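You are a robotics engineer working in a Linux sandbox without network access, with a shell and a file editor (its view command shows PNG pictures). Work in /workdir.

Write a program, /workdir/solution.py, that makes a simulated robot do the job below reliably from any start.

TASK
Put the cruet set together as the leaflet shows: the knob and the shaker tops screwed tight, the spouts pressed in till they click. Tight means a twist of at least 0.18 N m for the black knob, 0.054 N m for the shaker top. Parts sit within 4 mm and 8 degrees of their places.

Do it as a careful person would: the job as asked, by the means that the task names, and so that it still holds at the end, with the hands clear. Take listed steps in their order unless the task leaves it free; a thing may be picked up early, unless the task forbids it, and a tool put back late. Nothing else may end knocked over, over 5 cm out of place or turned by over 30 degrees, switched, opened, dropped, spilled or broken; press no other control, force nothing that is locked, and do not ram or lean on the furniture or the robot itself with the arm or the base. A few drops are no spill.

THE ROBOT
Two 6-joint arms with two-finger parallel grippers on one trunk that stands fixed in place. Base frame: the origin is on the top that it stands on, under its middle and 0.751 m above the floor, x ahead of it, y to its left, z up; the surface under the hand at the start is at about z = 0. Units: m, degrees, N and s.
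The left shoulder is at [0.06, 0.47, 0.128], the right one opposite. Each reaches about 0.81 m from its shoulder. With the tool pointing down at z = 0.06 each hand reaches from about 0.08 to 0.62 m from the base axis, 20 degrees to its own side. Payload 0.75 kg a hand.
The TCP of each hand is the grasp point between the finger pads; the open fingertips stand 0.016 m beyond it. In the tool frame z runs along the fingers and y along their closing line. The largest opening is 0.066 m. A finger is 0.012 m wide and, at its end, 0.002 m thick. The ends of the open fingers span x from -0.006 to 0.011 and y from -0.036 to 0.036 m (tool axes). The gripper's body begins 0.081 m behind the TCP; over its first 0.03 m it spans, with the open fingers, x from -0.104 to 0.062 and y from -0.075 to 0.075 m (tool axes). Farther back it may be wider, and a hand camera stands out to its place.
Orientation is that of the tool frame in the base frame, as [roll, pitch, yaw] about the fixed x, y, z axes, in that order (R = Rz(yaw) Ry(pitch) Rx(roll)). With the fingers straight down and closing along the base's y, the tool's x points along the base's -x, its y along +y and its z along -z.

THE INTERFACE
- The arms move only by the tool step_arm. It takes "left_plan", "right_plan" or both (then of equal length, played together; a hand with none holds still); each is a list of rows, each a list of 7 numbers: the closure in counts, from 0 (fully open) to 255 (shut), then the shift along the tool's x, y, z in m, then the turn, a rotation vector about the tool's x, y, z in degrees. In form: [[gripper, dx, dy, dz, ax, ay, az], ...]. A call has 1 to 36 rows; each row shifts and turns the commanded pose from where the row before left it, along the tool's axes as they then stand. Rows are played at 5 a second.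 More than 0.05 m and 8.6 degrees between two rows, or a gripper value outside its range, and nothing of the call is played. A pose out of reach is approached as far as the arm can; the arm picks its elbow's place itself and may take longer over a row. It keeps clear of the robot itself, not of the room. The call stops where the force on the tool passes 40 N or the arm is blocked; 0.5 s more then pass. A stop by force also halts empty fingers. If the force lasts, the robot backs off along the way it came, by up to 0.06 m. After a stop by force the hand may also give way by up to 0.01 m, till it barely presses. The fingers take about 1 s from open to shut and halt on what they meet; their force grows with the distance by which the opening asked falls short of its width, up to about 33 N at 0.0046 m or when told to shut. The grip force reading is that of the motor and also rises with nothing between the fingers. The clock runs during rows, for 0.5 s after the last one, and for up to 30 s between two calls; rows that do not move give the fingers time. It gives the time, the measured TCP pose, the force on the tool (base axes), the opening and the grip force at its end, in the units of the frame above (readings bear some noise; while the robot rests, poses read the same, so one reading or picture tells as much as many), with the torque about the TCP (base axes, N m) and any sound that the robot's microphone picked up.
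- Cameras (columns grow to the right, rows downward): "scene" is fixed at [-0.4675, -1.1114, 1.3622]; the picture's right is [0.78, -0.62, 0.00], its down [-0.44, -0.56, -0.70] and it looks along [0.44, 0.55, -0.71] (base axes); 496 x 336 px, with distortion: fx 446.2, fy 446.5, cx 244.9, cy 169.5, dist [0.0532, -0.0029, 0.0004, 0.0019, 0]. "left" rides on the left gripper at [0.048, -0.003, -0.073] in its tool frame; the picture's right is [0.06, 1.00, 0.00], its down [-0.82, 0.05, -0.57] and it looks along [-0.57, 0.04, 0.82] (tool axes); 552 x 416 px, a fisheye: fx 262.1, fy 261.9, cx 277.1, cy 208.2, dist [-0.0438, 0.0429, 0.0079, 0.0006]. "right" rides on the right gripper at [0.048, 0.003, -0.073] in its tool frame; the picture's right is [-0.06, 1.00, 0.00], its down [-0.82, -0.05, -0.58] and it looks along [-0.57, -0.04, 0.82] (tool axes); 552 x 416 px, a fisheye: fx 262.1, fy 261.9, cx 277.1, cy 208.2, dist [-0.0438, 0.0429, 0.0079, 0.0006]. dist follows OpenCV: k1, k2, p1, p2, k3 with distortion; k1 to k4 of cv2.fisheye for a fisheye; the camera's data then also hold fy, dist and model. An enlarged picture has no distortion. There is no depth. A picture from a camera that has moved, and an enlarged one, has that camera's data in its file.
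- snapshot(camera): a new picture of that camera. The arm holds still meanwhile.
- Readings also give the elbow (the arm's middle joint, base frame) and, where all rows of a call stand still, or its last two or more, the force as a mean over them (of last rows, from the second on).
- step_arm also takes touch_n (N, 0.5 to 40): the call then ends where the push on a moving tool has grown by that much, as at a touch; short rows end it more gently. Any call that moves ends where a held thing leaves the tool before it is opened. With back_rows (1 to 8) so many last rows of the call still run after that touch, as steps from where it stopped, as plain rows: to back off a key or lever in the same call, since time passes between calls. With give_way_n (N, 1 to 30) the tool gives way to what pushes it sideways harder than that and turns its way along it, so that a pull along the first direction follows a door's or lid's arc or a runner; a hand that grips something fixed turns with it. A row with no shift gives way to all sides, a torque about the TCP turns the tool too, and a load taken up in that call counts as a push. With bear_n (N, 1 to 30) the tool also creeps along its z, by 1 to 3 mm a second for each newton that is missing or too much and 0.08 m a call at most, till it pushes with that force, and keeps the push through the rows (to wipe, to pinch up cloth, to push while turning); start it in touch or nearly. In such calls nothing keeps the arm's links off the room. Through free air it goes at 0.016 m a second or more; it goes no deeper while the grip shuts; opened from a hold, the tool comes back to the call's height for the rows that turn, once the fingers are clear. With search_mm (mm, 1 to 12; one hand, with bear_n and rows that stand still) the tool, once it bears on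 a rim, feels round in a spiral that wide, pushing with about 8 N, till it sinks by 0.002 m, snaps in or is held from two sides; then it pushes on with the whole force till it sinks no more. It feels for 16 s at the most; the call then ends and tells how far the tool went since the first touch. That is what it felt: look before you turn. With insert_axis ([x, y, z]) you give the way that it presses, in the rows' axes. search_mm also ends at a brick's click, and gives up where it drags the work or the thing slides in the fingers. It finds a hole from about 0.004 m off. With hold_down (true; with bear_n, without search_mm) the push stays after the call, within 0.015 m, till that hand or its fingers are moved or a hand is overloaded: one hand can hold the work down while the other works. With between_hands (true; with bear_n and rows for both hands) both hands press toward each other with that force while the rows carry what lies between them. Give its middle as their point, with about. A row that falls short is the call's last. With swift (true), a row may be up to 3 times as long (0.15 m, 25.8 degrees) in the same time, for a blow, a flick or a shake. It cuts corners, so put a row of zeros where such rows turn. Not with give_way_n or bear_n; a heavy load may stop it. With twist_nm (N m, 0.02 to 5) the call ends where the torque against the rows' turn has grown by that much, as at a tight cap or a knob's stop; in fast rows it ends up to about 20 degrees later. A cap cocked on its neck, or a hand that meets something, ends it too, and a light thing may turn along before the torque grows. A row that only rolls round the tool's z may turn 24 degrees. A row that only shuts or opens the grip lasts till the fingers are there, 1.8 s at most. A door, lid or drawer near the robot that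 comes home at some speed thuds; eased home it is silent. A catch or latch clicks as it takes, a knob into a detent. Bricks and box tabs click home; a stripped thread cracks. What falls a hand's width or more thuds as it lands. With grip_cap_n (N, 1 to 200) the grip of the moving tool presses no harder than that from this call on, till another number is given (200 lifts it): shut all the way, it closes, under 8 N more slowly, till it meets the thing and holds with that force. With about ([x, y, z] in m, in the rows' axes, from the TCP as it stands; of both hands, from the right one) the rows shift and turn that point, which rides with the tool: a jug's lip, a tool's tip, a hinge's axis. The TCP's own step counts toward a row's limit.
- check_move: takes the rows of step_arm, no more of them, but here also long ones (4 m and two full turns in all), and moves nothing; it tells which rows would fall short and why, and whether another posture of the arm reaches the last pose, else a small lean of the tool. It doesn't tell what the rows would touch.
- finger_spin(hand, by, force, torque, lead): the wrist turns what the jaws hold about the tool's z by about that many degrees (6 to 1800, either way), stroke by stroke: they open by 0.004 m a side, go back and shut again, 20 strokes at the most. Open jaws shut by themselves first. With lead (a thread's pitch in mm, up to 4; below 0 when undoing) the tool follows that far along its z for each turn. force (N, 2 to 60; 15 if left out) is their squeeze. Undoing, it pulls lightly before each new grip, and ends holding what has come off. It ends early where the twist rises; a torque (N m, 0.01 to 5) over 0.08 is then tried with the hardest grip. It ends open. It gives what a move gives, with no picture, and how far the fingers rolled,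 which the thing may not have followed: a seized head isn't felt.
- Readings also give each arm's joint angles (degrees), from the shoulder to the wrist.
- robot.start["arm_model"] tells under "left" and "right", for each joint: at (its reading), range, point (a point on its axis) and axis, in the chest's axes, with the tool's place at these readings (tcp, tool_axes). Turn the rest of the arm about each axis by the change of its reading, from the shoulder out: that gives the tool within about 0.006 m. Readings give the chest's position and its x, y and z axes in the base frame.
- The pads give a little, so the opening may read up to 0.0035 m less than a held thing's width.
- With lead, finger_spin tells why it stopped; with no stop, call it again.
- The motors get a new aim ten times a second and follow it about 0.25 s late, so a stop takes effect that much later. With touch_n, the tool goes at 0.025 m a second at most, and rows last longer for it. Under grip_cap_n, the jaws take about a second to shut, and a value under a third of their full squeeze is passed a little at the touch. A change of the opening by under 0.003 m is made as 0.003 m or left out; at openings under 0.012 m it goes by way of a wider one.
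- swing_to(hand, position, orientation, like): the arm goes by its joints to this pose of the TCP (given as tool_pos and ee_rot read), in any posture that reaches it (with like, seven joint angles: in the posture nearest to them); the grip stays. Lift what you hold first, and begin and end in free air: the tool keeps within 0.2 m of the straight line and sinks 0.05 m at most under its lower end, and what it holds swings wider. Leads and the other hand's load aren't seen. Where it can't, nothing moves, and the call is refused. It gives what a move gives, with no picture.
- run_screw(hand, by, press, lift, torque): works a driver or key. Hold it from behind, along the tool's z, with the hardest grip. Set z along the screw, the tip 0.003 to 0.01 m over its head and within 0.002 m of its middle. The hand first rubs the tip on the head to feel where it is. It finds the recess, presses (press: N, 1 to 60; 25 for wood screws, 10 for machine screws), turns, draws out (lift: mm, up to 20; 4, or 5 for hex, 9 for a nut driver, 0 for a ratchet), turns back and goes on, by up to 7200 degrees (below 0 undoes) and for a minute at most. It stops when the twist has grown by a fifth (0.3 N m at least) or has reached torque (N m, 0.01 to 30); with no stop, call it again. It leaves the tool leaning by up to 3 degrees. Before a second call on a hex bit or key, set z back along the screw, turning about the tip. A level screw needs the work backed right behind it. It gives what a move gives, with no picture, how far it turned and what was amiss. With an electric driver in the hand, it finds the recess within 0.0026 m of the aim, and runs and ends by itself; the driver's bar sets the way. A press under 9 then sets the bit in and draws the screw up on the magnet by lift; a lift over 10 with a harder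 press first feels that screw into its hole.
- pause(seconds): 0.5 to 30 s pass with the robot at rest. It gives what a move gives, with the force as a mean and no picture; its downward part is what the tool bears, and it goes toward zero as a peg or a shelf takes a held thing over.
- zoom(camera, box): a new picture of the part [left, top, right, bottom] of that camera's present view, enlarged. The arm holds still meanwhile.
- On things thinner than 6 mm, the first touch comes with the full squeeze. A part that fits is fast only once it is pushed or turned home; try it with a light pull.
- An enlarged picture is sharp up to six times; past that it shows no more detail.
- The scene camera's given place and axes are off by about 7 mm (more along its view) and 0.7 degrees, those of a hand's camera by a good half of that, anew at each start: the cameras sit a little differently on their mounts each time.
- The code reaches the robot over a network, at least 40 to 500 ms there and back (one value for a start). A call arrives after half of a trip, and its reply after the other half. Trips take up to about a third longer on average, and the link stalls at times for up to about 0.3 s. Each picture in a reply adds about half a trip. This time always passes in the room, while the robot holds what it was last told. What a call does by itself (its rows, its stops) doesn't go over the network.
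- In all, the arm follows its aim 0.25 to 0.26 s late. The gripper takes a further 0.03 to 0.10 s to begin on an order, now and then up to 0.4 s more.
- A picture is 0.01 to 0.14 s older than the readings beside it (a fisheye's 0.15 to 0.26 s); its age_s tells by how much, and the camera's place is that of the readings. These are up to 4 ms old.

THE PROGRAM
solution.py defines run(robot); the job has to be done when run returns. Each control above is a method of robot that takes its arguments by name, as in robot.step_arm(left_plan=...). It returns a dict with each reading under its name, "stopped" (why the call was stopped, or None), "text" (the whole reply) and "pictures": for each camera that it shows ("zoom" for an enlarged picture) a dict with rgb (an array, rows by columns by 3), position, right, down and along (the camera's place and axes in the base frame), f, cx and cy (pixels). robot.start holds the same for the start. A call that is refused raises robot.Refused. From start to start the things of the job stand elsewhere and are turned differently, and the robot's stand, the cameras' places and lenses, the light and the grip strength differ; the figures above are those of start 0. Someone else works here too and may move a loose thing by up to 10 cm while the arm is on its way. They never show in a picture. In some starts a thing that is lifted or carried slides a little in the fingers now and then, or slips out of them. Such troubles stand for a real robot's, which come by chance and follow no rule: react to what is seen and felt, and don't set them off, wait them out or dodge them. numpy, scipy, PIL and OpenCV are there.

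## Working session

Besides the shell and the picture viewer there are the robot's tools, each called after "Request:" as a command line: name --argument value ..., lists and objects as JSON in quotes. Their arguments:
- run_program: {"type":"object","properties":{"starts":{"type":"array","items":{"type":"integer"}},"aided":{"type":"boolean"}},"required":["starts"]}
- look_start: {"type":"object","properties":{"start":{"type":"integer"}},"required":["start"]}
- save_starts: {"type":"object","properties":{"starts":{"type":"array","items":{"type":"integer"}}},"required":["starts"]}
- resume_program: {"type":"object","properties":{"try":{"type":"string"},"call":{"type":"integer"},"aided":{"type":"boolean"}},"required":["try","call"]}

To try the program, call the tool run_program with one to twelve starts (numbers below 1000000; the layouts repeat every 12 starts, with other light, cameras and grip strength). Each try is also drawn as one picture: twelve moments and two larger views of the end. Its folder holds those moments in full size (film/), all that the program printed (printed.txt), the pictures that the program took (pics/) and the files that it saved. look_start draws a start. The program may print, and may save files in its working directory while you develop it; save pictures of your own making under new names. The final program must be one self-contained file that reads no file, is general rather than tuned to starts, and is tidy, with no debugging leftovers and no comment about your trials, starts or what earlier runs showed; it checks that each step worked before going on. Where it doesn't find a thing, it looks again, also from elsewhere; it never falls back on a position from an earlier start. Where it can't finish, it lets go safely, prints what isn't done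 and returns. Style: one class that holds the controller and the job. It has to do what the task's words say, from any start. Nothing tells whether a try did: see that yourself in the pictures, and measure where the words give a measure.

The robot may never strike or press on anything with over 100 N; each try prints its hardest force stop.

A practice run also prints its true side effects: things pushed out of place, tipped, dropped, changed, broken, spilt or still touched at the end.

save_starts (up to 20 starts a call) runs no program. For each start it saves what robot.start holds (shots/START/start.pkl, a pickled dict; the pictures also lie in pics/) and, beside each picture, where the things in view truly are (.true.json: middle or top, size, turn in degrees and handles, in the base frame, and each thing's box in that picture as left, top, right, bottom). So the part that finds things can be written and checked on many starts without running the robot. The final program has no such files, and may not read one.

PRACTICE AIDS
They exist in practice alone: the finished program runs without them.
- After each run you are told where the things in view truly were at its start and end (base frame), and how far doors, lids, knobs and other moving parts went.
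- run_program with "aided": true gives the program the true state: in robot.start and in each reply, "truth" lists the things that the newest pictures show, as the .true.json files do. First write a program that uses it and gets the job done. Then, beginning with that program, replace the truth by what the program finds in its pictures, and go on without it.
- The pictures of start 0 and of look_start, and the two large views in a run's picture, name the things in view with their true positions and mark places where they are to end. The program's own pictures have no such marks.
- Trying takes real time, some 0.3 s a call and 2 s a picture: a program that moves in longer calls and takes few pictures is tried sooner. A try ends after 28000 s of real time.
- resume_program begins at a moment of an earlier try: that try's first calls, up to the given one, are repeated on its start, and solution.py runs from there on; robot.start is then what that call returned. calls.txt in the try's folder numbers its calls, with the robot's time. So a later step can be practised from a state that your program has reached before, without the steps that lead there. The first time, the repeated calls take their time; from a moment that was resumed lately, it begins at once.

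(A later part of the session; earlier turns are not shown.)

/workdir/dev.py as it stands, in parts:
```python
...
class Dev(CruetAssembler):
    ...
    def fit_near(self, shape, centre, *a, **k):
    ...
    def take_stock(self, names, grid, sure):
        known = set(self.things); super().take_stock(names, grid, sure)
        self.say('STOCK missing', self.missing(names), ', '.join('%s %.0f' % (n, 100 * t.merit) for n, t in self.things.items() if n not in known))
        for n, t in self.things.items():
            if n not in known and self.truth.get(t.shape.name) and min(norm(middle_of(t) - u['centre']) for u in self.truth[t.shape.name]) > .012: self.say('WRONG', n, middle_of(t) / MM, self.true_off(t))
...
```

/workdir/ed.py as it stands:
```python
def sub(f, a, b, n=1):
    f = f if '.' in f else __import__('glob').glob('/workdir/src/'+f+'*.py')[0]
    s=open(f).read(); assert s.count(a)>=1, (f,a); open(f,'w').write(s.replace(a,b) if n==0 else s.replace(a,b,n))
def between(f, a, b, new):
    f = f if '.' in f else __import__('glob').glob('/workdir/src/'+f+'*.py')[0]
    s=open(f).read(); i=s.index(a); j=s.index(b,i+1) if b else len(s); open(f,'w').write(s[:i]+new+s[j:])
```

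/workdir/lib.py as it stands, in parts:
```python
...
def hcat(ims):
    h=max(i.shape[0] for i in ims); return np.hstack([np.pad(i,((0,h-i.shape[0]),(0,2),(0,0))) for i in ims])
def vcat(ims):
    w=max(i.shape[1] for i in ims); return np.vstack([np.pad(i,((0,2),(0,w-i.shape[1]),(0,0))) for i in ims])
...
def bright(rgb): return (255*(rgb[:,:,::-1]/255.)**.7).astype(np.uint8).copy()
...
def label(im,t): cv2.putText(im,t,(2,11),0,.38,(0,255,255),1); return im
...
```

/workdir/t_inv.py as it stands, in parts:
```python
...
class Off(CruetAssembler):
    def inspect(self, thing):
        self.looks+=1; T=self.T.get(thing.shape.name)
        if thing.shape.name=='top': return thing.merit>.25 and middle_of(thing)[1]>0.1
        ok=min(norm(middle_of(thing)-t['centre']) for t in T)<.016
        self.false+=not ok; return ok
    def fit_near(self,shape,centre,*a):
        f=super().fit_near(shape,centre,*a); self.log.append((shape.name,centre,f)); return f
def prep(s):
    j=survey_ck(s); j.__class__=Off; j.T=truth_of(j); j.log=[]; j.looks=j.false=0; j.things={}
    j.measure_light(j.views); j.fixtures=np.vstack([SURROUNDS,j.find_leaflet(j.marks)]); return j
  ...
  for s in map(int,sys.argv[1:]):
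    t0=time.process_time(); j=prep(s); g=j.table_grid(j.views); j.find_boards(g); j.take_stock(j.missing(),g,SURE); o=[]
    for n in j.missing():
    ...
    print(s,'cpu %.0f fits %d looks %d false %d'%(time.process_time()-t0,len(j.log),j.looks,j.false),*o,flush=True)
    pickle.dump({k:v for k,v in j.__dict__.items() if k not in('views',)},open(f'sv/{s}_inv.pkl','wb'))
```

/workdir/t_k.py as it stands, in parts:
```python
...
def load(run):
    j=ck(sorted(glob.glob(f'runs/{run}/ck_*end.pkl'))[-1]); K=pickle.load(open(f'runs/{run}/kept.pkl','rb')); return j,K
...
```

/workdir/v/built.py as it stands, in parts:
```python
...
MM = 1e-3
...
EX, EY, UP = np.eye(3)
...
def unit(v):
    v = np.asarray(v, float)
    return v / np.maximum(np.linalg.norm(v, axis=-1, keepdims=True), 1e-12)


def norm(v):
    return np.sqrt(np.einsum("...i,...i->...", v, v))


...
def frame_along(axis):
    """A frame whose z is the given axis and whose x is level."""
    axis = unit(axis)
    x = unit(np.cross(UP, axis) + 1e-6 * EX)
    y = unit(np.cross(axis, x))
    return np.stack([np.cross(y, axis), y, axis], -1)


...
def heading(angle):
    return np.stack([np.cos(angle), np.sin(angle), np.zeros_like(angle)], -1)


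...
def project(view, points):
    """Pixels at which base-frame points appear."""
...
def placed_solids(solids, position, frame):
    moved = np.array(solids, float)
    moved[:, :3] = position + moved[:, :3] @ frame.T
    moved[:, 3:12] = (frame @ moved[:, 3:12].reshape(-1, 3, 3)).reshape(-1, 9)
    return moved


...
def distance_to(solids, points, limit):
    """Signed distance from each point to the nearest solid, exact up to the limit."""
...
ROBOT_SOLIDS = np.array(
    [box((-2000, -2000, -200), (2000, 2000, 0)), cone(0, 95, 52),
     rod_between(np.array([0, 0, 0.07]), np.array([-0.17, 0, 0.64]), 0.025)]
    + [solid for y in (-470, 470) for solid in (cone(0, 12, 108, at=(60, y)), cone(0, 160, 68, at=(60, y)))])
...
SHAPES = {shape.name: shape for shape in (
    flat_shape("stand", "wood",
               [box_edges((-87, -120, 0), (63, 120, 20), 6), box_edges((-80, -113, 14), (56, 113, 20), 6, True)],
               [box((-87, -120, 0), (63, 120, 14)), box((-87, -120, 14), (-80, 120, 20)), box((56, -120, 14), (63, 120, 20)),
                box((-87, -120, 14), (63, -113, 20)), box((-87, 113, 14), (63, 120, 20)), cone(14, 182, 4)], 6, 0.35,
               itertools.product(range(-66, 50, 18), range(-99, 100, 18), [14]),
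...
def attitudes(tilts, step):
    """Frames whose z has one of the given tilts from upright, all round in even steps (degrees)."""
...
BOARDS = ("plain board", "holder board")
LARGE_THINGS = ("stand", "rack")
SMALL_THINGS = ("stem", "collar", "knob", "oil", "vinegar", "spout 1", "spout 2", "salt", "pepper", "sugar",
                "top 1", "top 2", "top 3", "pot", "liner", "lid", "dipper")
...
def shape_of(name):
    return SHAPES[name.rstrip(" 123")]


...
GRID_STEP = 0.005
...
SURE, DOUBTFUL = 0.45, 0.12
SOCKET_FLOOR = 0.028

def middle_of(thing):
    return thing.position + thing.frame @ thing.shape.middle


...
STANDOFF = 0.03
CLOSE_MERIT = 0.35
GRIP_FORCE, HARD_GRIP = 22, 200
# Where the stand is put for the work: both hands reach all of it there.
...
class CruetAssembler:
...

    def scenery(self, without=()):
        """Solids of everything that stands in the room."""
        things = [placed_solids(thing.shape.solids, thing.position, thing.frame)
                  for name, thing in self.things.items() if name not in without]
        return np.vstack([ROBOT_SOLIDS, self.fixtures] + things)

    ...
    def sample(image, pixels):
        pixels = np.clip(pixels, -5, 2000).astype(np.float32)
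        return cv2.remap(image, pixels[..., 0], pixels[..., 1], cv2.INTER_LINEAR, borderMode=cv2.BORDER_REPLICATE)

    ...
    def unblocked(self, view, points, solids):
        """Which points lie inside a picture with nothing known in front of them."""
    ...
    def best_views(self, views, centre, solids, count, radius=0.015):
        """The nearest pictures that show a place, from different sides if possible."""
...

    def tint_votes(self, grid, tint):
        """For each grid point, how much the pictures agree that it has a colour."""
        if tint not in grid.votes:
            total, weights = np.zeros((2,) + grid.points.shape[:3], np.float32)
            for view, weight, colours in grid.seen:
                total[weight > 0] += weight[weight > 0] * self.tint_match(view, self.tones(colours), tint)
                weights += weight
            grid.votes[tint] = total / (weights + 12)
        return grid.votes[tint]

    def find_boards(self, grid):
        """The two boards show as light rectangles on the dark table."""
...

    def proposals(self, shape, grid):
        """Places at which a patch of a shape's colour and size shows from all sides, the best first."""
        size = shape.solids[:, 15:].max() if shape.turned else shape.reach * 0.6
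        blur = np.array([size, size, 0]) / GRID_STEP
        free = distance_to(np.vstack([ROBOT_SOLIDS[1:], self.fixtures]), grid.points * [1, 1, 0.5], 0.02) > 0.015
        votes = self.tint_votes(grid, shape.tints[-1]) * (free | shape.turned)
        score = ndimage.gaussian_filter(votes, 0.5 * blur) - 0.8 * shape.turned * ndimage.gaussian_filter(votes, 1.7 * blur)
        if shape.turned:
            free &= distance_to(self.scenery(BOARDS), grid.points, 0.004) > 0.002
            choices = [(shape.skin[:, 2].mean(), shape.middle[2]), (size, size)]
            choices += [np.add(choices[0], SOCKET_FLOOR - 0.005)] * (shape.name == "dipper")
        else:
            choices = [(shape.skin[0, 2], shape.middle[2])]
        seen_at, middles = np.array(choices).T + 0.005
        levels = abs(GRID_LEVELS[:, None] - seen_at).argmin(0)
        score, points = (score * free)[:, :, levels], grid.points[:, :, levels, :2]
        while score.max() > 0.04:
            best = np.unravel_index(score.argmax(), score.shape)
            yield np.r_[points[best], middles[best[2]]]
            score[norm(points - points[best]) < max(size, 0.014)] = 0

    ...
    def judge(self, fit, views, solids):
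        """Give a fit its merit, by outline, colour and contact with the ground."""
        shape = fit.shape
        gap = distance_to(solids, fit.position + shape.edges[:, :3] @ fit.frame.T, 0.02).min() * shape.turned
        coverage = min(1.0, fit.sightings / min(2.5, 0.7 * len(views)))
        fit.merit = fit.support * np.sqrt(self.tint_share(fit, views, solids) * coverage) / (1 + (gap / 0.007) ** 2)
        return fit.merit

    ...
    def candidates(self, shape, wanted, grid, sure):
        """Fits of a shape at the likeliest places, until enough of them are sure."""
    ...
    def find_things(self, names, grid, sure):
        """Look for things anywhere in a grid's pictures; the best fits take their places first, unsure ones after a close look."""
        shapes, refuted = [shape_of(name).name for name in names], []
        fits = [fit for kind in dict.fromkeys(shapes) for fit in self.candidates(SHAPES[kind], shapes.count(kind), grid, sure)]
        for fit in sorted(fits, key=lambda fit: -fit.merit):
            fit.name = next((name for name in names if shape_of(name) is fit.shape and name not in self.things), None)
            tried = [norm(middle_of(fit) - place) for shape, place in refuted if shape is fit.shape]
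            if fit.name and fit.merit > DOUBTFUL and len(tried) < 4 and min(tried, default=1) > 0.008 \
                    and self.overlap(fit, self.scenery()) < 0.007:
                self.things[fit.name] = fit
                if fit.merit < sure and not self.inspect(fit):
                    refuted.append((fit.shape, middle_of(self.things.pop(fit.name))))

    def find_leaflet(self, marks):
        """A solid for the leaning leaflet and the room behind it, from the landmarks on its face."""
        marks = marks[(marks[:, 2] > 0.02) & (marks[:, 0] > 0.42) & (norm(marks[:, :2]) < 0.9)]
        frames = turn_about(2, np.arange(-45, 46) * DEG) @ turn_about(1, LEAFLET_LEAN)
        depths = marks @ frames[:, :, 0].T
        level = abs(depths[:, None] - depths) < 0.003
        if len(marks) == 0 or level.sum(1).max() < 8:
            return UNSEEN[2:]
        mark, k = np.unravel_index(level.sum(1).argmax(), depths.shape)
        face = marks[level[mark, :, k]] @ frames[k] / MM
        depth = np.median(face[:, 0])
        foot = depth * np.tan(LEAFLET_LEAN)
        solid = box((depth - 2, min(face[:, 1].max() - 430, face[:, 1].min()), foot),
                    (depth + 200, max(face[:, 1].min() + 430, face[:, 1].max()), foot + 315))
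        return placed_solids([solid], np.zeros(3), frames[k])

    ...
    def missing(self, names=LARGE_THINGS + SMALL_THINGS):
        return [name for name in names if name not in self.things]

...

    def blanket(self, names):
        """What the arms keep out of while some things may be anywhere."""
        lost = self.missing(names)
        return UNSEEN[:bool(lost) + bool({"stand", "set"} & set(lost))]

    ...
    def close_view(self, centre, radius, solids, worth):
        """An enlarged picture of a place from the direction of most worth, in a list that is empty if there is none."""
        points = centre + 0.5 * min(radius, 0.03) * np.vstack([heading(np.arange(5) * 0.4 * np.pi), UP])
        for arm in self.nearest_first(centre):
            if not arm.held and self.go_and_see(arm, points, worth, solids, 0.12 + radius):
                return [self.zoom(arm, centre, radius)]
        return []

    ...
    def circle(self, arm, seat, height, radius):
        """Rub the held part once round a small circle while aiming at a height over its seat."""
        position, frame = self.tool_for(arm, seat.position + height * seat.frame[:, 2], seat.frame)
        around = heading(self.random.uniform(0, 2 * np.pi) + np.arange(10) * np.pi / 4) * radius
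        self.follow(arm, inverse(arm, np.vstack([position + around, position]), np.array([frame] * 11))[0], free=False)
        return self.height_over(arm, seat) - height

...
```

```bash
cd /workdir; cp -r src src_bak3; grep -n "take_stock\|table_grid\|find_things\|\.judge(\|tint_share" src/*.py | cut -c1-170; grep -n "^def project" -A16 src/a_head.py; cat src/f_handle.py | sed -n 1,135p
```

```text
src/c_where.py:23:    def tint_share(self, thing, views, solids):
src/c_where.py:43:    def table_grid(self, views):
src/c_where.py:117:        best = max(fits, key=lambda fit: self.judge(fit, views, solids))
src/c_where.py:122:            best, other = sorted((best, other), key=lambda fit: -self.judge(fit, views, solids))
src/c_where.py:131:        fit.merit = fit.support * np.sqrt(self.tint_share(fit, views, solids) * coverage) / (1 + (gap / 0.007) ** 2)
src/c_where.py:153:    def find_things(self, names, grid, sure):
src/d_survey.py:17:    def take_stock(self, names, grid, sure):
src/d_survey.py:20:            self.find_things([name for name in self.missing(names) if shape_of(name).turned == turned], grid, sure)
src/d_survey.py:39:        grid = self.table_grid(views)
src/d_survey.py:41:        self.take_stock(self.missing(), grid, SURE)
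src/d_survey.py:51:                if self.judge(self.refine(thing, best, solids, 2 * MM, belief(3, 5)), best, solids) < 2 * DOUBTFUL:
src/d_survey.py:65:                self.take_stock(names, self.table_grid(views), 1.0)
169:def project(view, points):
170-    """Pixels at which base-frame points appear."""
171-    local = (points - view.centre) @ view.frame
172-    if view.dist is None:
173-        scale = 1 / np.maximum(local[..., 2], 1e-6)
174-    else:
175-        radius = norm(local[..., :2]) + 1e-12
176-        angle = np.arctan2(radius, local[..., 2])
177-        scale = angle * np.polyval(view.dist, angle ** 2) / radius
178-    return local[..., :2] * scale[..., None] * view.focal + view.middle
179-
180-
181-def bearings(view, pixels):
182-    """Unit rays through pixels, in the camera's frame."""
183-    flat = (np.asarray(pixels, float) - view.middle) / view.focal
184-    if view.dist is None:
185-        return unit(np.concatenate([flat, np.ones_like(flat[..., :1])], -1))

    # ------------------------------------------------------------------ looking closely

    def nearest_first(self, point):
        return sorted(self.arms, key=lambda arm: norm(point - arm.shoulder))

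    def close_view(self, centre, radius, solids, worth):
        """An enlarged picture of a place from the direction of most worth, in a list that is empty if there is none."""
        points = centre + 0.5 * min(radius, 0.03) * np.vstack([heading(np.arange(5) * 0.4 * np.pi), UP])
        for arm in self.nearest_first(centre):
            if not arm.held and self.go_and_see(arm, points, worth, solids, 0.12 + radius):
                return [self.zoom(arm, centre, radius)]
        return []

    @staticmethod
    def from_a_new_side(views, centre, rise):
        """The worth of lines of sight: best at the given rise and square to those of the pictures so far."""
        sides = [unit((view.centre - centre)[:2]) for view in views]
        return lambda sights: -6 * (sights[:, 2] - rise) ** 2 - 2 * sum(dot(unit(sights[:, :2]), side) ** 2 for side in sides)

    def set_on_ground(self, thing):
        """Make a thing's pose agree with its resting on what lies under it."""
        if thing.frame[2, 2] > np.cos(4 * DEG):
            self.shift_thing(thing, np.zeros(3), turn_onto(thing.frame[:, 2], UP), middle_of(thing))
        if thing.shape.turned:
            gap = distance_to(self.scenery([thing.name]), thing.position + thing.shape.hull @ thing.frame.T, 0.02).min()
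            thing.position = thing.position - UP * gap * (abs(gap) < 0.004)

    @staticmethod
    def shift_thing(thing, shift, rotation, pivot):
        thing.position, thing.frame = pivot + shift + rotation @ (thing.position - pivot), rotation @ thing.frame

    def turn_over(self, thing):
        self.shift_thing(thing, np.zeros(3), turn(np.pi * thing.frame[:, 0]), middle_of(thing))

    def inspect(self, thing):
        """Look at a thing from two sides or more and note exactly how it lies; tells whether it is there."""
        shape, centre, solids, views = thing.shape, middle_of(thing), self.scenery([thing.name]), []
        frames = LOOSE_ATTITUDES if shape.turned else turn_about(2, np.arange(-12, 13, 2) * DEG) @ thing.frame
        radius, reversible = shape.reach + 0.012, shape.name in ("stem", "collar")
        for _ in range(2):
            views += self.close_view(centre, radius, solids, self.from_a_new_side(views, centre, 0.6))
        fit = self.fit_near(shape, centre, views, solids, frames, 0.011)
        if fit is None or fit.merit < 0.6 * CLOSE_MERIT:
            return False
        if fit.merit < SURE or shape.turned and not reversible and fit.lead < 0.04:
            end = unit(fit.frame[:, 2] * np.sign(fit.frame[2, 2] + 0.5) + 0.7 * UP)
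            views += self.close_view(middle_of(fit), radius, solids, lambda sights: 4 * sights @ end)
            fit = self.fit_near(shape, middle_of(fit), views, solids, frames, 0.008)
        if fit is None or fit.merit < CLOSE_MERIT:
            return False
        thing.position, thing.frame = fit.position, fit.frame
        if reversible and thing.frame[2, 2] < 0:
            self.turn_over(thing)
        if shape.turned:
            thing.frame = frame_along(thing.frame[:, 2])
        self.set_on_ground(thing)
        return True

    def locate(self, name):
        """A loose thing with its present pose; it is searched for if it is not where it was."""
        thing, arms = self.things.get(name), self.arms
        if thing and not any(self.inspect(thing) for _ in range(1 if thing.shape.turned else 2)):
            arms = self.nearest_first(self.things.pop(name).position)
        self.search_for([name], arms)
        if name not in self.things:
            raise Setback("the %s is nowhere to be seen" % name)
        return self.things[name]

    def locate_set(self):
        """Measure again where the stand is; all that is on it counts as one thing meanwhile."""
        parts = {name: self.things.pop(name) for name in ["stand"] + self.fitted}
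        base = parts.get("rack", parts["stand"])
        origin, attitude = base.position, base.frame
        solids = np.vstack([placed_solids(part.shape.solids, part.position, part.frame) for part in parts.values()])
        solids = placed_solids(solids, -origin @ attitude, attitude.T)
        SHAPES["set"] = finish_shape(Record(**{**vars(base.shape), "name": "set", "solids": solids}))
        self.things["set"] = Record(name="set", shape=SHAPES["set"], position=origin, frame=attitude)
        try:
            found = self.locate("set")
        finally:
            self.things.pop("set", None)
            self.things.update(parts)
        shift, twist = (found.position - origin) * [1, 1, 0], turn_vector(found.frame @ attitude.T) * UP
        trust = 0.4 if norm(shift) < 0.004 and norm(twist) < 1.2 * DEG else 1
        for part in parts.values():
            self.shift_thing(part, trust * shift, turn(trust * twist), origin)

    # ------------------------------------------------------------------ picking up and setting down

    def steer(self, arm, position, frame, tolerance, step=0.008, point=np.zeros(3)):
        """Move straight to a pose in free air, and correct until a point of the tool is where it should be."""
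        for _ in range(4):
            self.move_straight(arm, position, frame, step)
            origin, attitude = self.pose(arm)
            if norm((origin + attitude @ point - position - frame @ point) * [1, 1, 0.6]) < tolerance:
                return

    @staticmethod
    def grasp_pose(thing, grasp, back=0.0):
        frame = thing.frame @ grasp.frame
        return thing.position + thing.frame @ grasp.position - back * frame[:, 2], frame

    def look_again(self, arm, thing, prior, span):
        """Correct a thing's pose by one enlarged picture from the hand that is at it."""
        view = self.zoom(arm, middle_of(thing), thing.shape.reach + 0.01)
        view.slack = scatter(0.35)
        seen = self.refine(thing, [view], self.scenery([thing.name]), 1.5 * MM, prior, span)
        if seen.support < 0.3:
            raise Setback("the %s is not where it was" % thing.name)
        thing.position, thing.frame = seen.position, seen.frame
        if holder := self.holder_of(thing):
            self.hold(holder, thing)

    def reach_for(self, thing, grasp, back, prior):
        """Bring the open fingers round a thing, from some way back."""
        arm = grasp.arm
        self.travel(arm, inverse(arm, *self.grasp_pose(thing, grasp, back))[0])
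        self.set_opening(arm, grasp.width + 2 * PICK_PLAY)
        self.look_again(arm, thing, prior, 0.007)
        self.steer(arm, *self.grasp_pose(thing, grasp, 0.7 * grasp.retreat), 1.5 * MM)
        self.steer(arm, *self.grasp_pose(thing, grasp), 1.6 * MM)

    def grip(self, thing, grasp, force):
        """Shut the fingers; that centres the thing between them."""
        arm = grasp.arm
        arm.grasp = grasp
        self.set_opening(arm, 0, grip_cap_n=force)
        if not -4.5 * MM < arm.opening - grasp.width < 2.5 * MM or arm.opening < 2 * MM:
            raise Setback("the %s was not gripped properly" % thing.name)
        position, frame = self.pose(arm)
        contact, across = thing.position + grasp.height * thing.frame[:, 2], frame[:, 1]
        axis = thing.frame[:, 2] - across * (thing.frame[:, 2] @ across)
        self.shift_thing(thing, across * ((position - contact) @ across), turn_onto(thing.frame[:, 2], axis), contact)
        self.hold(arm, thing)
```

```bash
cd /workdir; cat st_insp.py; python3 st_insp.py 042 | cut -c1-420
```

```text
import re,glob,sys,numpy as np,collections
D=collections.defaultdict(list)
for f in glob.glob(f'runs/{sys.argv[1]}_*/out.txt'):
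    for l in open(f):
        m=re.search(r'inspect (\w+) merit ([\d.]+) lead ([\d.]+) sup ([\d.]+) d \[.*?\] tilt (\d+) ?(?:TRUE \[(.*?)\] tilt (\d+))?',l)
        if m:
            ok='?' if not m[6] else 'T' if np.linalg.norm(np.array(m[6].split(),float))<10 else 'F'
            D[m[1],ok].append((float(m[2]),float(m[4])))
for k in sorted(D):
    a=np.array(D[k]); p=[0,15,50,100] if k[1]!='F' else [50,85,100]
    print('%-8s %s n=%3d merit'%(*k,len(a)),np.percentile(a[:,0],p).round(2),'sup',np.percentile(a[:,1],p).round(2))
collar   F n= 15 merit [0.19 0.21 0.25] sup [0.47 0.55 0.55]
collar   T n=  3 merit [0.46 0.54 0.72 0.81] sup [0.88 0.89 0.91 0.93]
dipper   T n=  2 merit [0.54 0.56 0.6  0.67] sup [0.81 0.82 0.86 0.91]
knob     T n= 16 merit [0.37 0.4  0.46 0.64] sup [0.79 0.82 0.89 0.93]
lid      T n=  5 merit [0.42 0.44 0.75 0.79] sup [0.56 0.57 0.86 0.92]
liner    T n=  6 merit [0.4  0.43 0.74 0.85] sup [0.78 0.79 0.86 0.94]
oil      T n=  6 merit [0.61 0.61 0.64 0.68] sup [0.74 0.76 0.78 0.82]
pepper   F n= 31 merit [0.16 0.18 0.23] sup [0.35 0.38 0.47]
pepper   T n= 31 merit [0.29 0.33 0.37 0.47] sup [0.63 0.7  0.74 0.8 ]
pot      T n=  5 merit [0.57 0.65 0.73 0.8 ] sup [0.83 0.87 0.9  0.92]
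rack     F n=  5 merit [0.11 0.14 0.15] sup [0.27 0.3  0.3 ]
rack     T n= 28 merit [0.3  0.33 0.36 0.71] sup [0.49 0.51 0.54 0.81]
salt     F n=  7 merit [0.02 0.13 0.63] sup [0.36 0.44 0.83]
salt     T n=  8 merit [0.15 0.46 0.52 0.62] sup [0.24 0.76 0.78 0.82]
set      ? n=121 merit [0.29 0.38 0.44 0.73] sup [0.51 0.6  0.67 0.84]
spout    F n= 21 merit [0.18 0.2  0.3 ] sup [0.28 0.38 0.45]
spout    T n= 23 merit [0.2  0.42 0.47 0.58] sup [0.38 0.68 0.76 0.85]
stand    F n= 10 merit [0.14 0.15 0.17] sup [0.35 0.42 0.45]
stand    T n= 52 merit [0.15 0.25 0.29 0.68] sup [0.5  0.65 0.69 0.84]
stem     F n= 35 merit [0.02 0.11 0.19] sup [0.4  0.53 0.63]
stem     T n= 29 merit [0.1  0.18 0.27 0.68] sup [0.85 0.88 0.93 0.95]
sugar    T n=  6 merit [0.64 0.65 0.68 0.73] sup [0.78 0.79 0.81 0.85]
top      ? n= 11 merit [0.35 0.44 0.54 0.65] sup [0.53 0.64 0.77 0.88]
top      F n=  1 merit [0.68 0.68 0.68] sup [0.84 0.84 0.84]
top      T n=  2 merit [0.61 0.63 0.67 0.73] sup [0.7  0.72 0.78 0.86]
vinegar  F n=  1 merit [0.51 0.51 0.51] sup [0.77 0.77 0.77]
vinegar  T n=  7 merit [0.4  0.44 0.51 0.62] sup [0.54 0.71 0.76 0.79]
```

```bash
cd /workdir; python3 - <<'E'
from ed import *
between('c_where','    def table_grid(self, views):','    def tint_votes','''    @staticmethod
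    def silhouette(view, solids):
        """A mask of the pixels that small solids cover."""
        mask = np.zeros(view.rgb.shape[:2], np.uint8)
        for solid in solids:
            rim = heading(np.arange(16) * np.pi / 8)
            points = np.vstack([np.sign(rim) * solid[12:15] + rim * radius + end * solid[14] * UP
                                for end, radius in zip((-1, 1), solid[15:])]) @ solid[3:12].reshape(3, 3).T + solid[:3]
            if (unit(points - view.centre) @ view.frame[:, 2] > 0.2).all():
                cv2.fillConvexPoly(mask, cv2.convexHull(np.int32(project(view, points))), 1)
        return cv2.dilate(mask, np.ones((5, 5), np.uint8))

    def table_grid(self, views):
        """A grid over the table, with the colour that each picture shows at each point unless a known thing explains it."""
        points = np.stack(np.meshgrid(np.arange(0.04, 0.56, GRID_STEP), np.arange(-0.58, 0.58, GRID_STEP),
                                      GRID_LEVELS, indexing="ij"), -1)
        known = np.vstack([ROBOT_SOLIDS[3:]] + [self.solids_of(thing) for thing in self.things.values() if thing.shape.turned])
        seen = []
        for view in views:
            coarse = points[1::3, 1::3, 1:2]
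            clear = self.unblocked(view, coarse.reshape(-1, 3), ROBOT_SOLIDS[1:]).reshape(coarse.shape[:3])
            clear = np.pad(np.kron(clear, np.ones((3, 3, 1), np.float32)), ((0, 2), (0, 2), (0, 0)))
            weight = ndimage.minimum_filter(clear, (3, 3, 1))[:len(points), :points.shape[1]]
            weight = np.float32(weight / norm(points - view.centre) ** 2 * (norm(points - view.centre) < 0.6))
            pixels = project(view, points).reshape(len(points), -1, 2)
            weight *= self.sample(self.silhouette(view, known), pixels).reshape(weight.shape) == 0
            seen.append((view, weight, self.sample(view.rgb, pixels).reshape(points.shape)[weight > 0]))
        return Record(points=points, seen=seen, votes={})

''')
sub('c_where','''        gap = distance_to(solids, fit.position + shape.edges[:, :3] @ fit.frame.T, 0.02).min() * shape.turned
''','''        gap = distance_to(solids, fit.position + shape.edges[:, :3] @ fit.frame.T, 0.02).min()
        gap = max(abs(gap), self.overlap(fit, solids)) * shape.turned
''')
sub('c_where','''    @staticmethod
    def overlap(thing''','''    @staticmethod
    def convinces(fit):
        """Whether a fit to close pictures surely shows its thing; a clear outline makes up for a dull colour."""
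        return fit.merit > (0.27 if fit.support > 0.6 else 0.35) or fit.support > TOLD_BY_OUTLINE.get(fit.shape.name, 1)

    @staticmethod
    def overlap(thing''')
sub('a_x_','SOCKET_FLOOR = 0.028','TOLD_BY_OUTLINE = {"stand": 0.58, "rack": 0.62, "set": 0.58, "stem": 0.72}\nSOCKET_FLOOR = 0.028')
sub('a_x_','CLOSE_MERIT = 0.35\n','')
between('f_h','        if fit is None or fit.merit < 0.6 * CLOSE_MERIT:','        thing.position, thing.frame = fit.position, fit.frame','''        if fit is None or fit.merit < 0.2 and fit.support < 0.5:
            return False
        if not self.convinces(fit) or shape.turned and not reversible and (fit.lead < 0.04 or fit.support < 0.62):
            end = unit(fit.frame[:, 2] * np.sign(fit.frame[2, 2] + 0.5) + 0.7 * UP)
            views += self.close_view(middle_of(fit), radius, solids, lambda sights: 4 * sights @ end)
            fit = self.fit_near(shape, middle_of(fit), views, solids, frames, 0.008)
        if fit is None or not self.convinces(fit):
            return False
''')
sub('b_m','''    def scenery(self, without=()):
        """Solids of everything that stands in the room."""
        things = [placed_solids(thing.shape.solids, thing.position, thing.frame)
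                  for name, thing in self.things.items() if name not in without]
''','''    @staticmethod
    def solids_of(thing):
        return placed_solids(thing.shape.solids, thing.position, thing.frame)

    def scenery(self, without=()):
        """Solids of everything that stands in the room."""
        things = [self.solids_of(thing) for name, thing in self.things.items() if name not in without]
''')
sub('f_h','np.vstack([placed_solids(part.shape.solids, part.position, part.frame) for part in parts.values()])','np.vstack([self.solids_of(part) for part in parts.values()])')
between('c_where','    def find_things(','    def find_leaflet','''    def find_things(self, names, views, sure, refuted):
        """Look for things anywhere in pictures; the best fits take their places first, unsure ones after a close look."""
        shapes, grid = [shape_of(name).name for name in names], self.table_grid(views)
        fits = [fit for kind in dict.fromkeys(shapes) for fit in self.candidates(SHAPES[kind], shapes.count(kind), grid, sure)]
        for fit in sorted(fits, key=lambda fit: -fit.merit):
            fit.name = next((name for name in names if shape_of(name) is fit.shape and name not in self.things), None)
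            tried = [norm(middle_of(fit) - place) for shape, place in refuted if shape is fit.shape]
            if fit.name and fit.merit > DOUBTFUL and len(tried) < 4 and min(tried, default=1) > 0.008 \\
                    and self.overlap(fit, self.scenery()) < 0.007:
                self.things[fit.name] = fit
                if fit.merit < sure and not self.inspect(fit):
                    refuted.append((fit.shape, middle_of(self.things.pop(fit.name))))

''')
between('d_s','    def take_stock(','    def blanket','''    def take_stock(self, names, views, sure):
        """Find things in pictures: the large ones first, then the coloured ones, then the rest in what is still unexplained."""
        refuted = []
        for wanted in (lambda shape: not shape.turned, lambda shape: shape.turned and "metal" not in shape.tints,
                       lambda shape: shape.turned, lambda shape: shape.turned):
            if group := [name for name in self.missing(names) if wanted(shape_of(name))]:
                self.find_things(group, views, sure, refuted)
            self.unseen = self.blanket(names)

''')
sub('d_s','''        grid = self.table_grid(views)
        self.find_boards(grid)
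        self.take_stock(self.missing(), grid, SURE)''','''        self.find_boards(self.table_grid(views))
        self.take_stock(self.missing(), views, SURE)''')
sub('d_s','self.take_stock(names, self.table_grid(views), 1.0)','self.take_stock(names, views, 1.0)')
sub('t_inv.py','j.take_stock(j.missing(),g,SURE)','j.take_stock(j.missing(),j.views,SURE)')
E
grep -n CLOSE_MERIT src/*.py dev.py; (python3 t_inv.py 0 1 2 3 4 5 6 7 8 > v/i1.txt 2>&1 &  python3 t_inv.py 9 10 11 13 14 15 16 17 18 > v/i2.txt 2>&1; wait); cat v/i1.txt v/i2.txt
```

```text
0 cpu 34 fits 76 looks 9 false 2
1 cpu 52 fits 125 looks 13 false 4 spout 2(t91 prop#8 18mm m0.20 s0.33 d18)
2 cpu 43 fits 119 looks 13 false 6 spout 2(t91 prop#5 17mm m0.21 s0.32 d17)
3 cpu 37 fits 88 looks 10 false 1
4 cpu 47 fits 115 looks 13 false 0
5 cpu 38 fits 94 looks 11 false 6 vinegar(t90 prop#0 31mm m0.03 s0.42 d28) spout 2(t91 prop#9 100mm m0.33 s0.48 d101)
6 cpu 51 fits 92 looks 14 false 3
7 cpu 47 fits 106 looks 12 false 4 spout 2(t0 prop#0 67mm m0.37 s0.51 d67)
8 cpu 35 fits 75 looks 5 false 1
9 cpu 37 fits 88 looks 7 false 0
10 cpu 54 fits 132 looks 16 false 4 spout 2(t91 prop#3 136mm m0.17 s0.29 d133)
11 cpu 37 fits 94 looks 12 false 6 pot(t0 prop#14 9mm m0.46 s0.63 d6)
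13 cpu 43 fits 103 looks 11 false 4 spout 1(t91 prop#23 11mm m0.44 s0.58 d5) spout 2(t91 prop#23 11mm m0.44 s0.58 d5)
14 cpu 50 fits 138 looks 17 false 3 spout 2(t91 prop#3 130mm m0.19 s0.29 d126)
15 cpu 46 fits 112 looks 15 false 6 spout 2(t91 prop#5 89mm m0.18 s0.30 d91)
16 cpu 42 fits 94 looks 11 false 4 spout 2(t92 prop#4 17mm m0.19 s0.33 d16)
17 cpu 44 fits 105 looks 9 false 1
18 cpu 33 fits 77 looks 7 false 3 spout 2(t91 prop#11 127mm m0.20 s0.31 d124)
```

```bash
cd /workdir; cat > t_sp.py <<'E'
from t_inv import *
rows=[]
for s in map(int,sys.argv[1:]):
    j=prep(s); j.things=pickle.load(open(f'sv/{s}_inv.pkl','rb'))['things']
    for t in j.things.values(): t.shape=SHAPES[t.shape.name]
    t=max(j.T['spout'],key=lambda t:min([norm(middle_of(u)-t['centre']) for u in j.things.values() if u.shape.name=='spout'],default=1))
    c=np.array(t['centre']); g=j.table_grid(j.views)
    vs=j.best_views(j.views,c,j.scenery(),4); ims=[]
    for v in vs:
        f=Record(shape=SHAPES['spout'],position=c-SHAPES['spout'].middle,frame=np.eye(3)); ax=frame_along(c-v.centre); m=np.linspace(-.05,.05,130)
        ims.append(bright(j.sample(v.rgb,project(v,c-m[None,:,None]*ax[:,0]-m[:,None,None]*ax[:,1]))))
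    i,k=int((c[0]-.04)/GRID_STEP+.5),int((c[1]+.58)/GRID_STEP+.5)
    for tint in('metal','cork'):
        V=np.pad(j.tint_votes(g,tint)[:,:,1],30)[i+17:i+43,k+17:k+43]
        ims.append(label(cv2.cvtColor(cv2.resize(np.uint8(np.clip(V*400,0,255)),(130,130),interpolation=0),cv2.COLOR_GRAY2BGR),tint+' %.2f'%V.max()))
    V=j.tint_votes(g,'metal')[:,:,1]; im=cv2.cvtColor(np.uint8(np.clip(V*400,0,255)),cv2.COLOR_GRAY2BGR)
    im=cv2.resize(im,None,fx=1.5,fy=1.5); cv2.circle(im,(int(k*1.5),int(i*1.5)),9,(0,0,255),1)
    for n,p in enumerate(itertools.islice(j.proposals(SHAPES['spout'],g),9)): cv2.putText(im,str(n),(int((p[1]+.58)/GRID_STEP*1.5),int((p[0]-.04)/GRID_STEP*1.5)),0,.3,(0,255,0),1)
    rows.append(label(hcat(ims+[im]),str(s)))
cv2.imwrite('v/t.jpg',vcat(rows))
E
python3 t_sp.py 1 2 5 7 10 14 15 18
```

```text
(no output)
```

View /workdir/v/t.jpg

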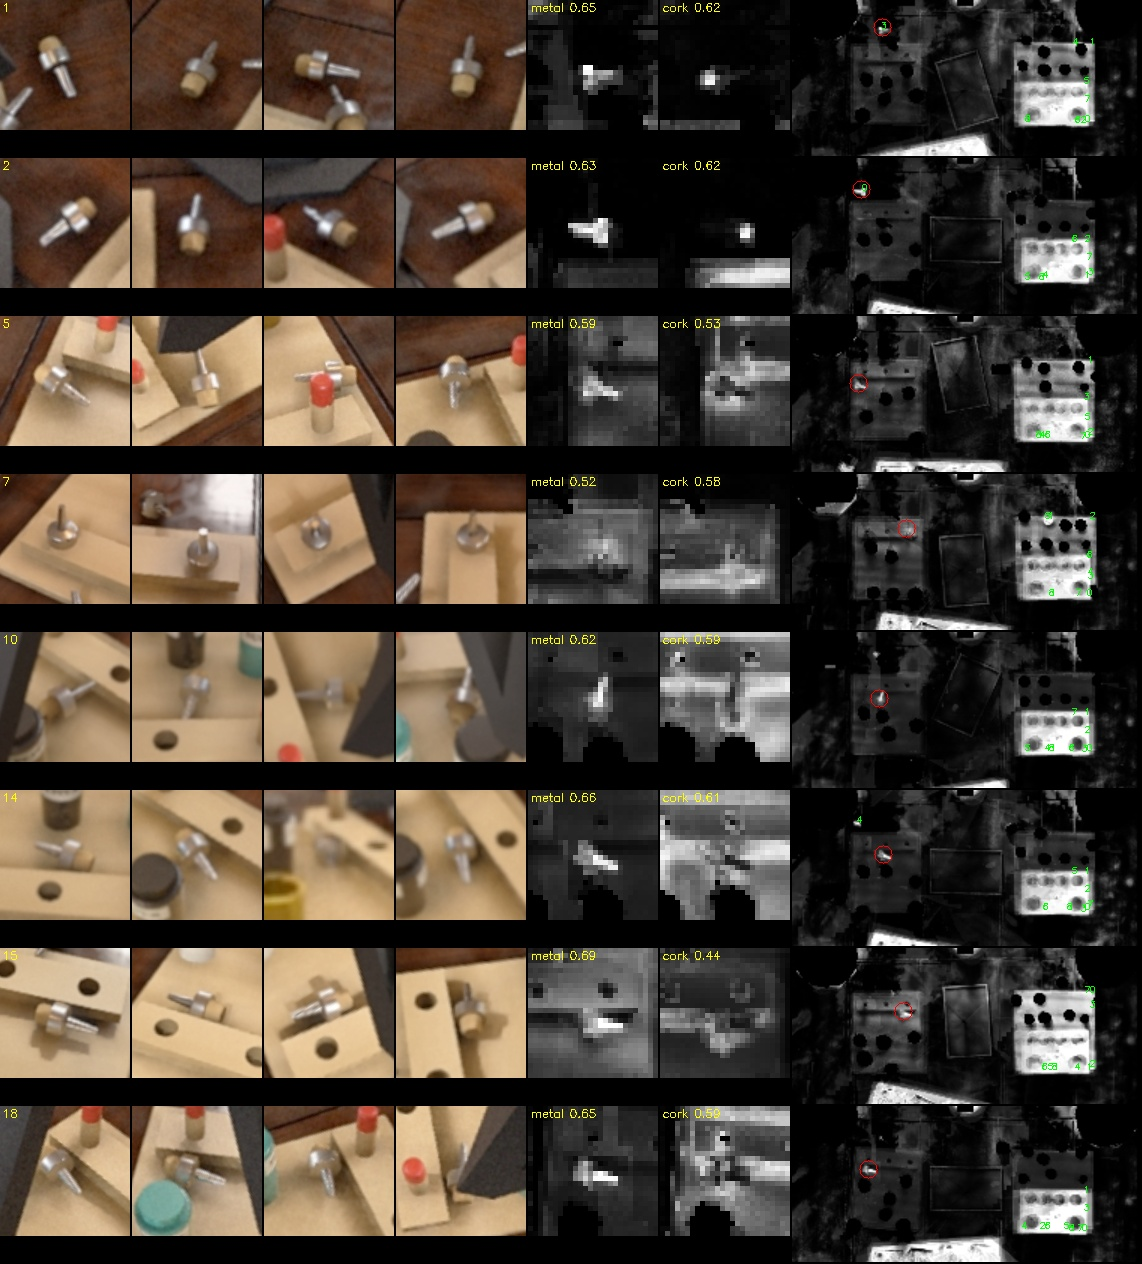

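```bash
cd /workdir; python3 - <<'E'
from ed import *
between('c_where','    def proposals(','    def fit_near','''    def footprint_scores(self, shape, grid):
        """For each way of resting, how well each grid point shows a shape's colours and other ones round them.

        Returns the scores and the heights of the shape's middle.
        """
        def votes(tint, height):
            return self.tint_votes(grid, tint)[..., abs(GRID_LEVELS - 0.005 - height).argmin()]

        def mean_over(image, mask):
            return cv2.filter2D(image, -1, np.float32(mask / mask.sum()), borderType=cv2.BORDER_CONSTANT)

        if not shape.turned:
            return [ndimage.gaussian_filter(votes(shape.tints[0], shape.skin[0, 2]), 0.3 * shape.reach / GRID_STEP)], [shape.middle[2]]
        marks = np.arange(-16, 17) * GRID_STEP
        cells = np.stack(np.meshgrid(marks, marks, [0.0], indexing="ij"), -1)[:, :, 0]
        size, scores, middles = shape.solids[:, 15:].max(), [], []
        for floor in (0, SOCKET_FLOOR - 0.005)[:1 + (shape.name == "dipper")]:
            image, gap = votes(shape.tints[-1], floor + shape.skin[:, 2].mean()), norm(cells) - size
            scores.append(mean_over(image, gap < 0) - 0.8 * mean_over(image, abs(gap - 0.012) < 0.006))
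            middles.append(floor + shape.middle[2])
        lying = []
        for frame in attitudes([90], 15):
            local = cells @ frame + shape.middle
            gap = distance_to(shape.solids, local, 0.03)
            bands = [shape.skin[shape.skin[:, 7] == k, 2] for k in range(len(shape.tints))]
            masks = [(gap < MM) & (abs(local[..., 2:] - band).min(-1) < GRID_STEP) for band in bands]
            inside = sum(mean_over(votes(tint, size), mask) * mask.sum() for tint, mask in zip(shape.tints, masks)) / np.sum(masks)
            lying.append(inside - 0.8 * mean_over(votes(shape.tints[-1], size), abs(gap - 0.012) < 0.006))
        return scores + [np.max(lying, 0)], middles + [size]

    def proposals(self, shape, grid):
        """Likely places of a shape's middle, the best first."""
        scores, middles = self.footprint_scores(shape, grid)
        points = grid.points[None, :, :, 0] * [1, 1, 0] + np.multiply.outer(middles, UP)[:, None, None] + 0.005 * UP
        free = distance_to(np.vstack([ROBOT_SOLIDS[1:], self.fixtures]), points, 0.02) > 0.015 * (not shape.turned)
        scores = np.array(scores) * free * (distance_to(self.scenery(BOARDS), points, 0.004) > 0.002 if shape.turned else 1)
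        while scores.max() > 0.04:
            best = np.unravel_index(scores.argmax(), scores.shape)
            yield points[best]
            near = norm(points - points[best]) < max(0.6 * shape.reach, 0.014)
            scores[near] *= 0.75
            scores[best[0], near[best[0]]] = 0

''')
sub('c_where','def table_grid(self, views):','def table_grid(self, views, known=()):')
sub('c_where','''        known = np.vstack([ROBOT_SOLIDS[3:]] + [self.solids_of(thing) for thing in self.things.values() if thing.shape.turned])
        seen = []
''','''        known, seen = np.vstack([ROBOT_SOLIDS[3:]] + [self.solids_of(self.things[name]) for name in known]), []
''')
sub('c_where','def find_things(self, names, views, sure, refuted):','def find_things(self, names, grid, sure, refuted):')
sub('c_where','''        shapes, grid = [shape_of(name).name for name in names], self.table_grid(views)
''','''        shapes = [shape_of(name).name for name in names]
''')
sub('c_where','anywhere in pictures;',"anywhere in a grid's pictures;")
between('d_s','    def take_stock(','    def blanket','''    def take_stock(self, names, views, sure):
        """Find things in pictures, group by group, each in what those before it leave unexplained; then look on the rack too."""
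        refuted, grey = [], [name for name in SMALL_THINGS if "metal" in shape_of(name).tints]
        for group, known in ((LARGE_THINGS + ("set",), ()), (set(SMALL_THINGS) - set(grey), ("rack",)),
                             (SMALL_THINGS, ("rack",) + SMALL_THINGS), (SMALL_THINGS, SMALL_THINGS)):
            if wanted := [name for name in self.missing(names) if name in group]:
                self.find_things(wanted, self.table_grid(views, [name for name in known if name in self.things]), sure, refuted)
            self.unseen = self.blanket(names)

''')
E
(python3 t_inv.py 0 1 2 3 4 5 6 7 8 > v/i1.txt 2>&1 &  python3 t_inv.py 9 10 11 13 14 15 16 17 18 > v/i2.txt 2>&1; wait); cat v/i1.txt v/i2.txt
```

```text
0 cpu 40 fits 73 looks 8 false 2 spout 2(t91 prop#8 100mm m0.40 s0.54 d104)
1 cpu 53 fits 113 looks 10 false 0
2 cpu 51 fits 98 looks 9 false 3 spout 1(t91 prop#4 130mm m0.21 s0.32 d125) spout 2(t91 prop#4 130mm m0.21 s0.32 d125)
3 cpu 48 fits 95 looks 9 false 0
4 cpu 61 fits 126 looks 16 false 0 top 3
5 cpu 54 fits 105 looks 13 false 7 vinegar(t90 prop#1 14mm m0.04 s0.70 d5) spout 1(t91 prop#11 287mm m0.06 s0.31 d278) spout 2(t91 prop#11 287mm m0.06 s0.31 d278) top 3
6 cpu 65 fits 118 looks 16 false 7 spout 2(t91 prop#3 127mm m0.19 s0.31 d130) pot(t0 prop#6 19mm m0.15 s0.25 d6)
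7 cpu 61 fits 118 looks 16 false 3 spout 2(t0 prop#2 67mm m0.37 s0.51 d67) top 3
8 cpu 43 fits 75 looks 9 false 4 spout 1(t91 prop#5 269mm m0.14 s0.21 d266) spout 2(t91 prop#5 269mm m0.14 s0.21 d266)
9 cpu 51 fits 98 looks 12 false 4 spout 2(t92 prop#5 160mm m0.42 s0.56 d159)
10 cpu 60 fits 127 looks 12 false 1 spout 2(t91 prop#7 136mm m0.17 s0.29 d133)
11 cpu 47 fits 92 looks 10 false 4 pot(t0 prop#15 16mm m0.47 s0.59 d6)
13 cpu 50 fits 99 looks 12 false 3 spout 2(t91 prop#8 62mm m0.44 s0.57 d59)
14 cpu 66 fits 138 looks 16 false 2 spout 2(t91 prop#4 130mm m0.19 s0.29 d126)
15 cpu 59 fits 120 looks 16 false 6 spout 1(t87 prop#23 156mm m0.15 s0.22 d161) spout 2(t87 prop#23 156mm m0.15 s0.22 d161) top 3
16 cpu 44 fits 88 looks 9 false 2 spout 2(t92 prop#5 17mm m0.19 s0.33 d16)
17 cpu 71 fits 142 looks 13 false 6 spout 1(t91 prop#1 285mm m0.05 s0.31 d292) spout 2(t91 prop#1 285mm m0.05 s0.31 d292) pepper(t0 prop#14 7mm m0.25 s0.49 d6) top 2 top 3
18 cpu 42 fits 76 looks 9 false 4 pot(t0 prop#13 15mm m0.48 s0.61 d2)
```

```bash
cd /workdir; cat > t_sp.py <<'E'
from t_inv import *
rows=[]; kind=sys.argv[1]
for s in map(int,sys.argv[2:]):
    j=prep(s); j.things=pickle.load(open(f'sv/{s}_inv.pkl','rb'))['things']
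    for t in j.things.values(): t.shape=SHAPES[t.shape.name]
    j.things={n:t for n,t in j.things.items() if t.shape.name!=kind}
    g=j.table_grid(j.views,[n for n in j.things if n not in BOARDS+('stand',)]); S,_=j.footprint_scores(SHAPES[kind],g); ims=[]
    for V in S:
        im=cv2.resize(cv2.cvtColor(np.uint8(np.clip(V*600,0,255)),cv2.COLOR_GRAY2BGR),None,fx=2.4,fy=2.4)
        px=lambda p:(int((p[1]+.58)/GRID_STEP*2.4),int((p[0]-.04)/GRID_STEP*2.4))
        for t in j.T.get(kind,[]): cv2.circle(im,px(t['centre']),14,(0,0,255),1)
        for n,p in enumerate(itertools.islice(j.proposals(SHAPES[kind],g),12)): cv2.putText(im,str(n),px(p),0,.35,(0,255,0),1)
        ims.append(im)
    rows.append(label(hcat(ims),str(s)))
cv2.imwrite('v/t.jpg',vcat(rows))
E
python3 t_sp.py spout 2 5 8 17
```

```text
(no output)
```

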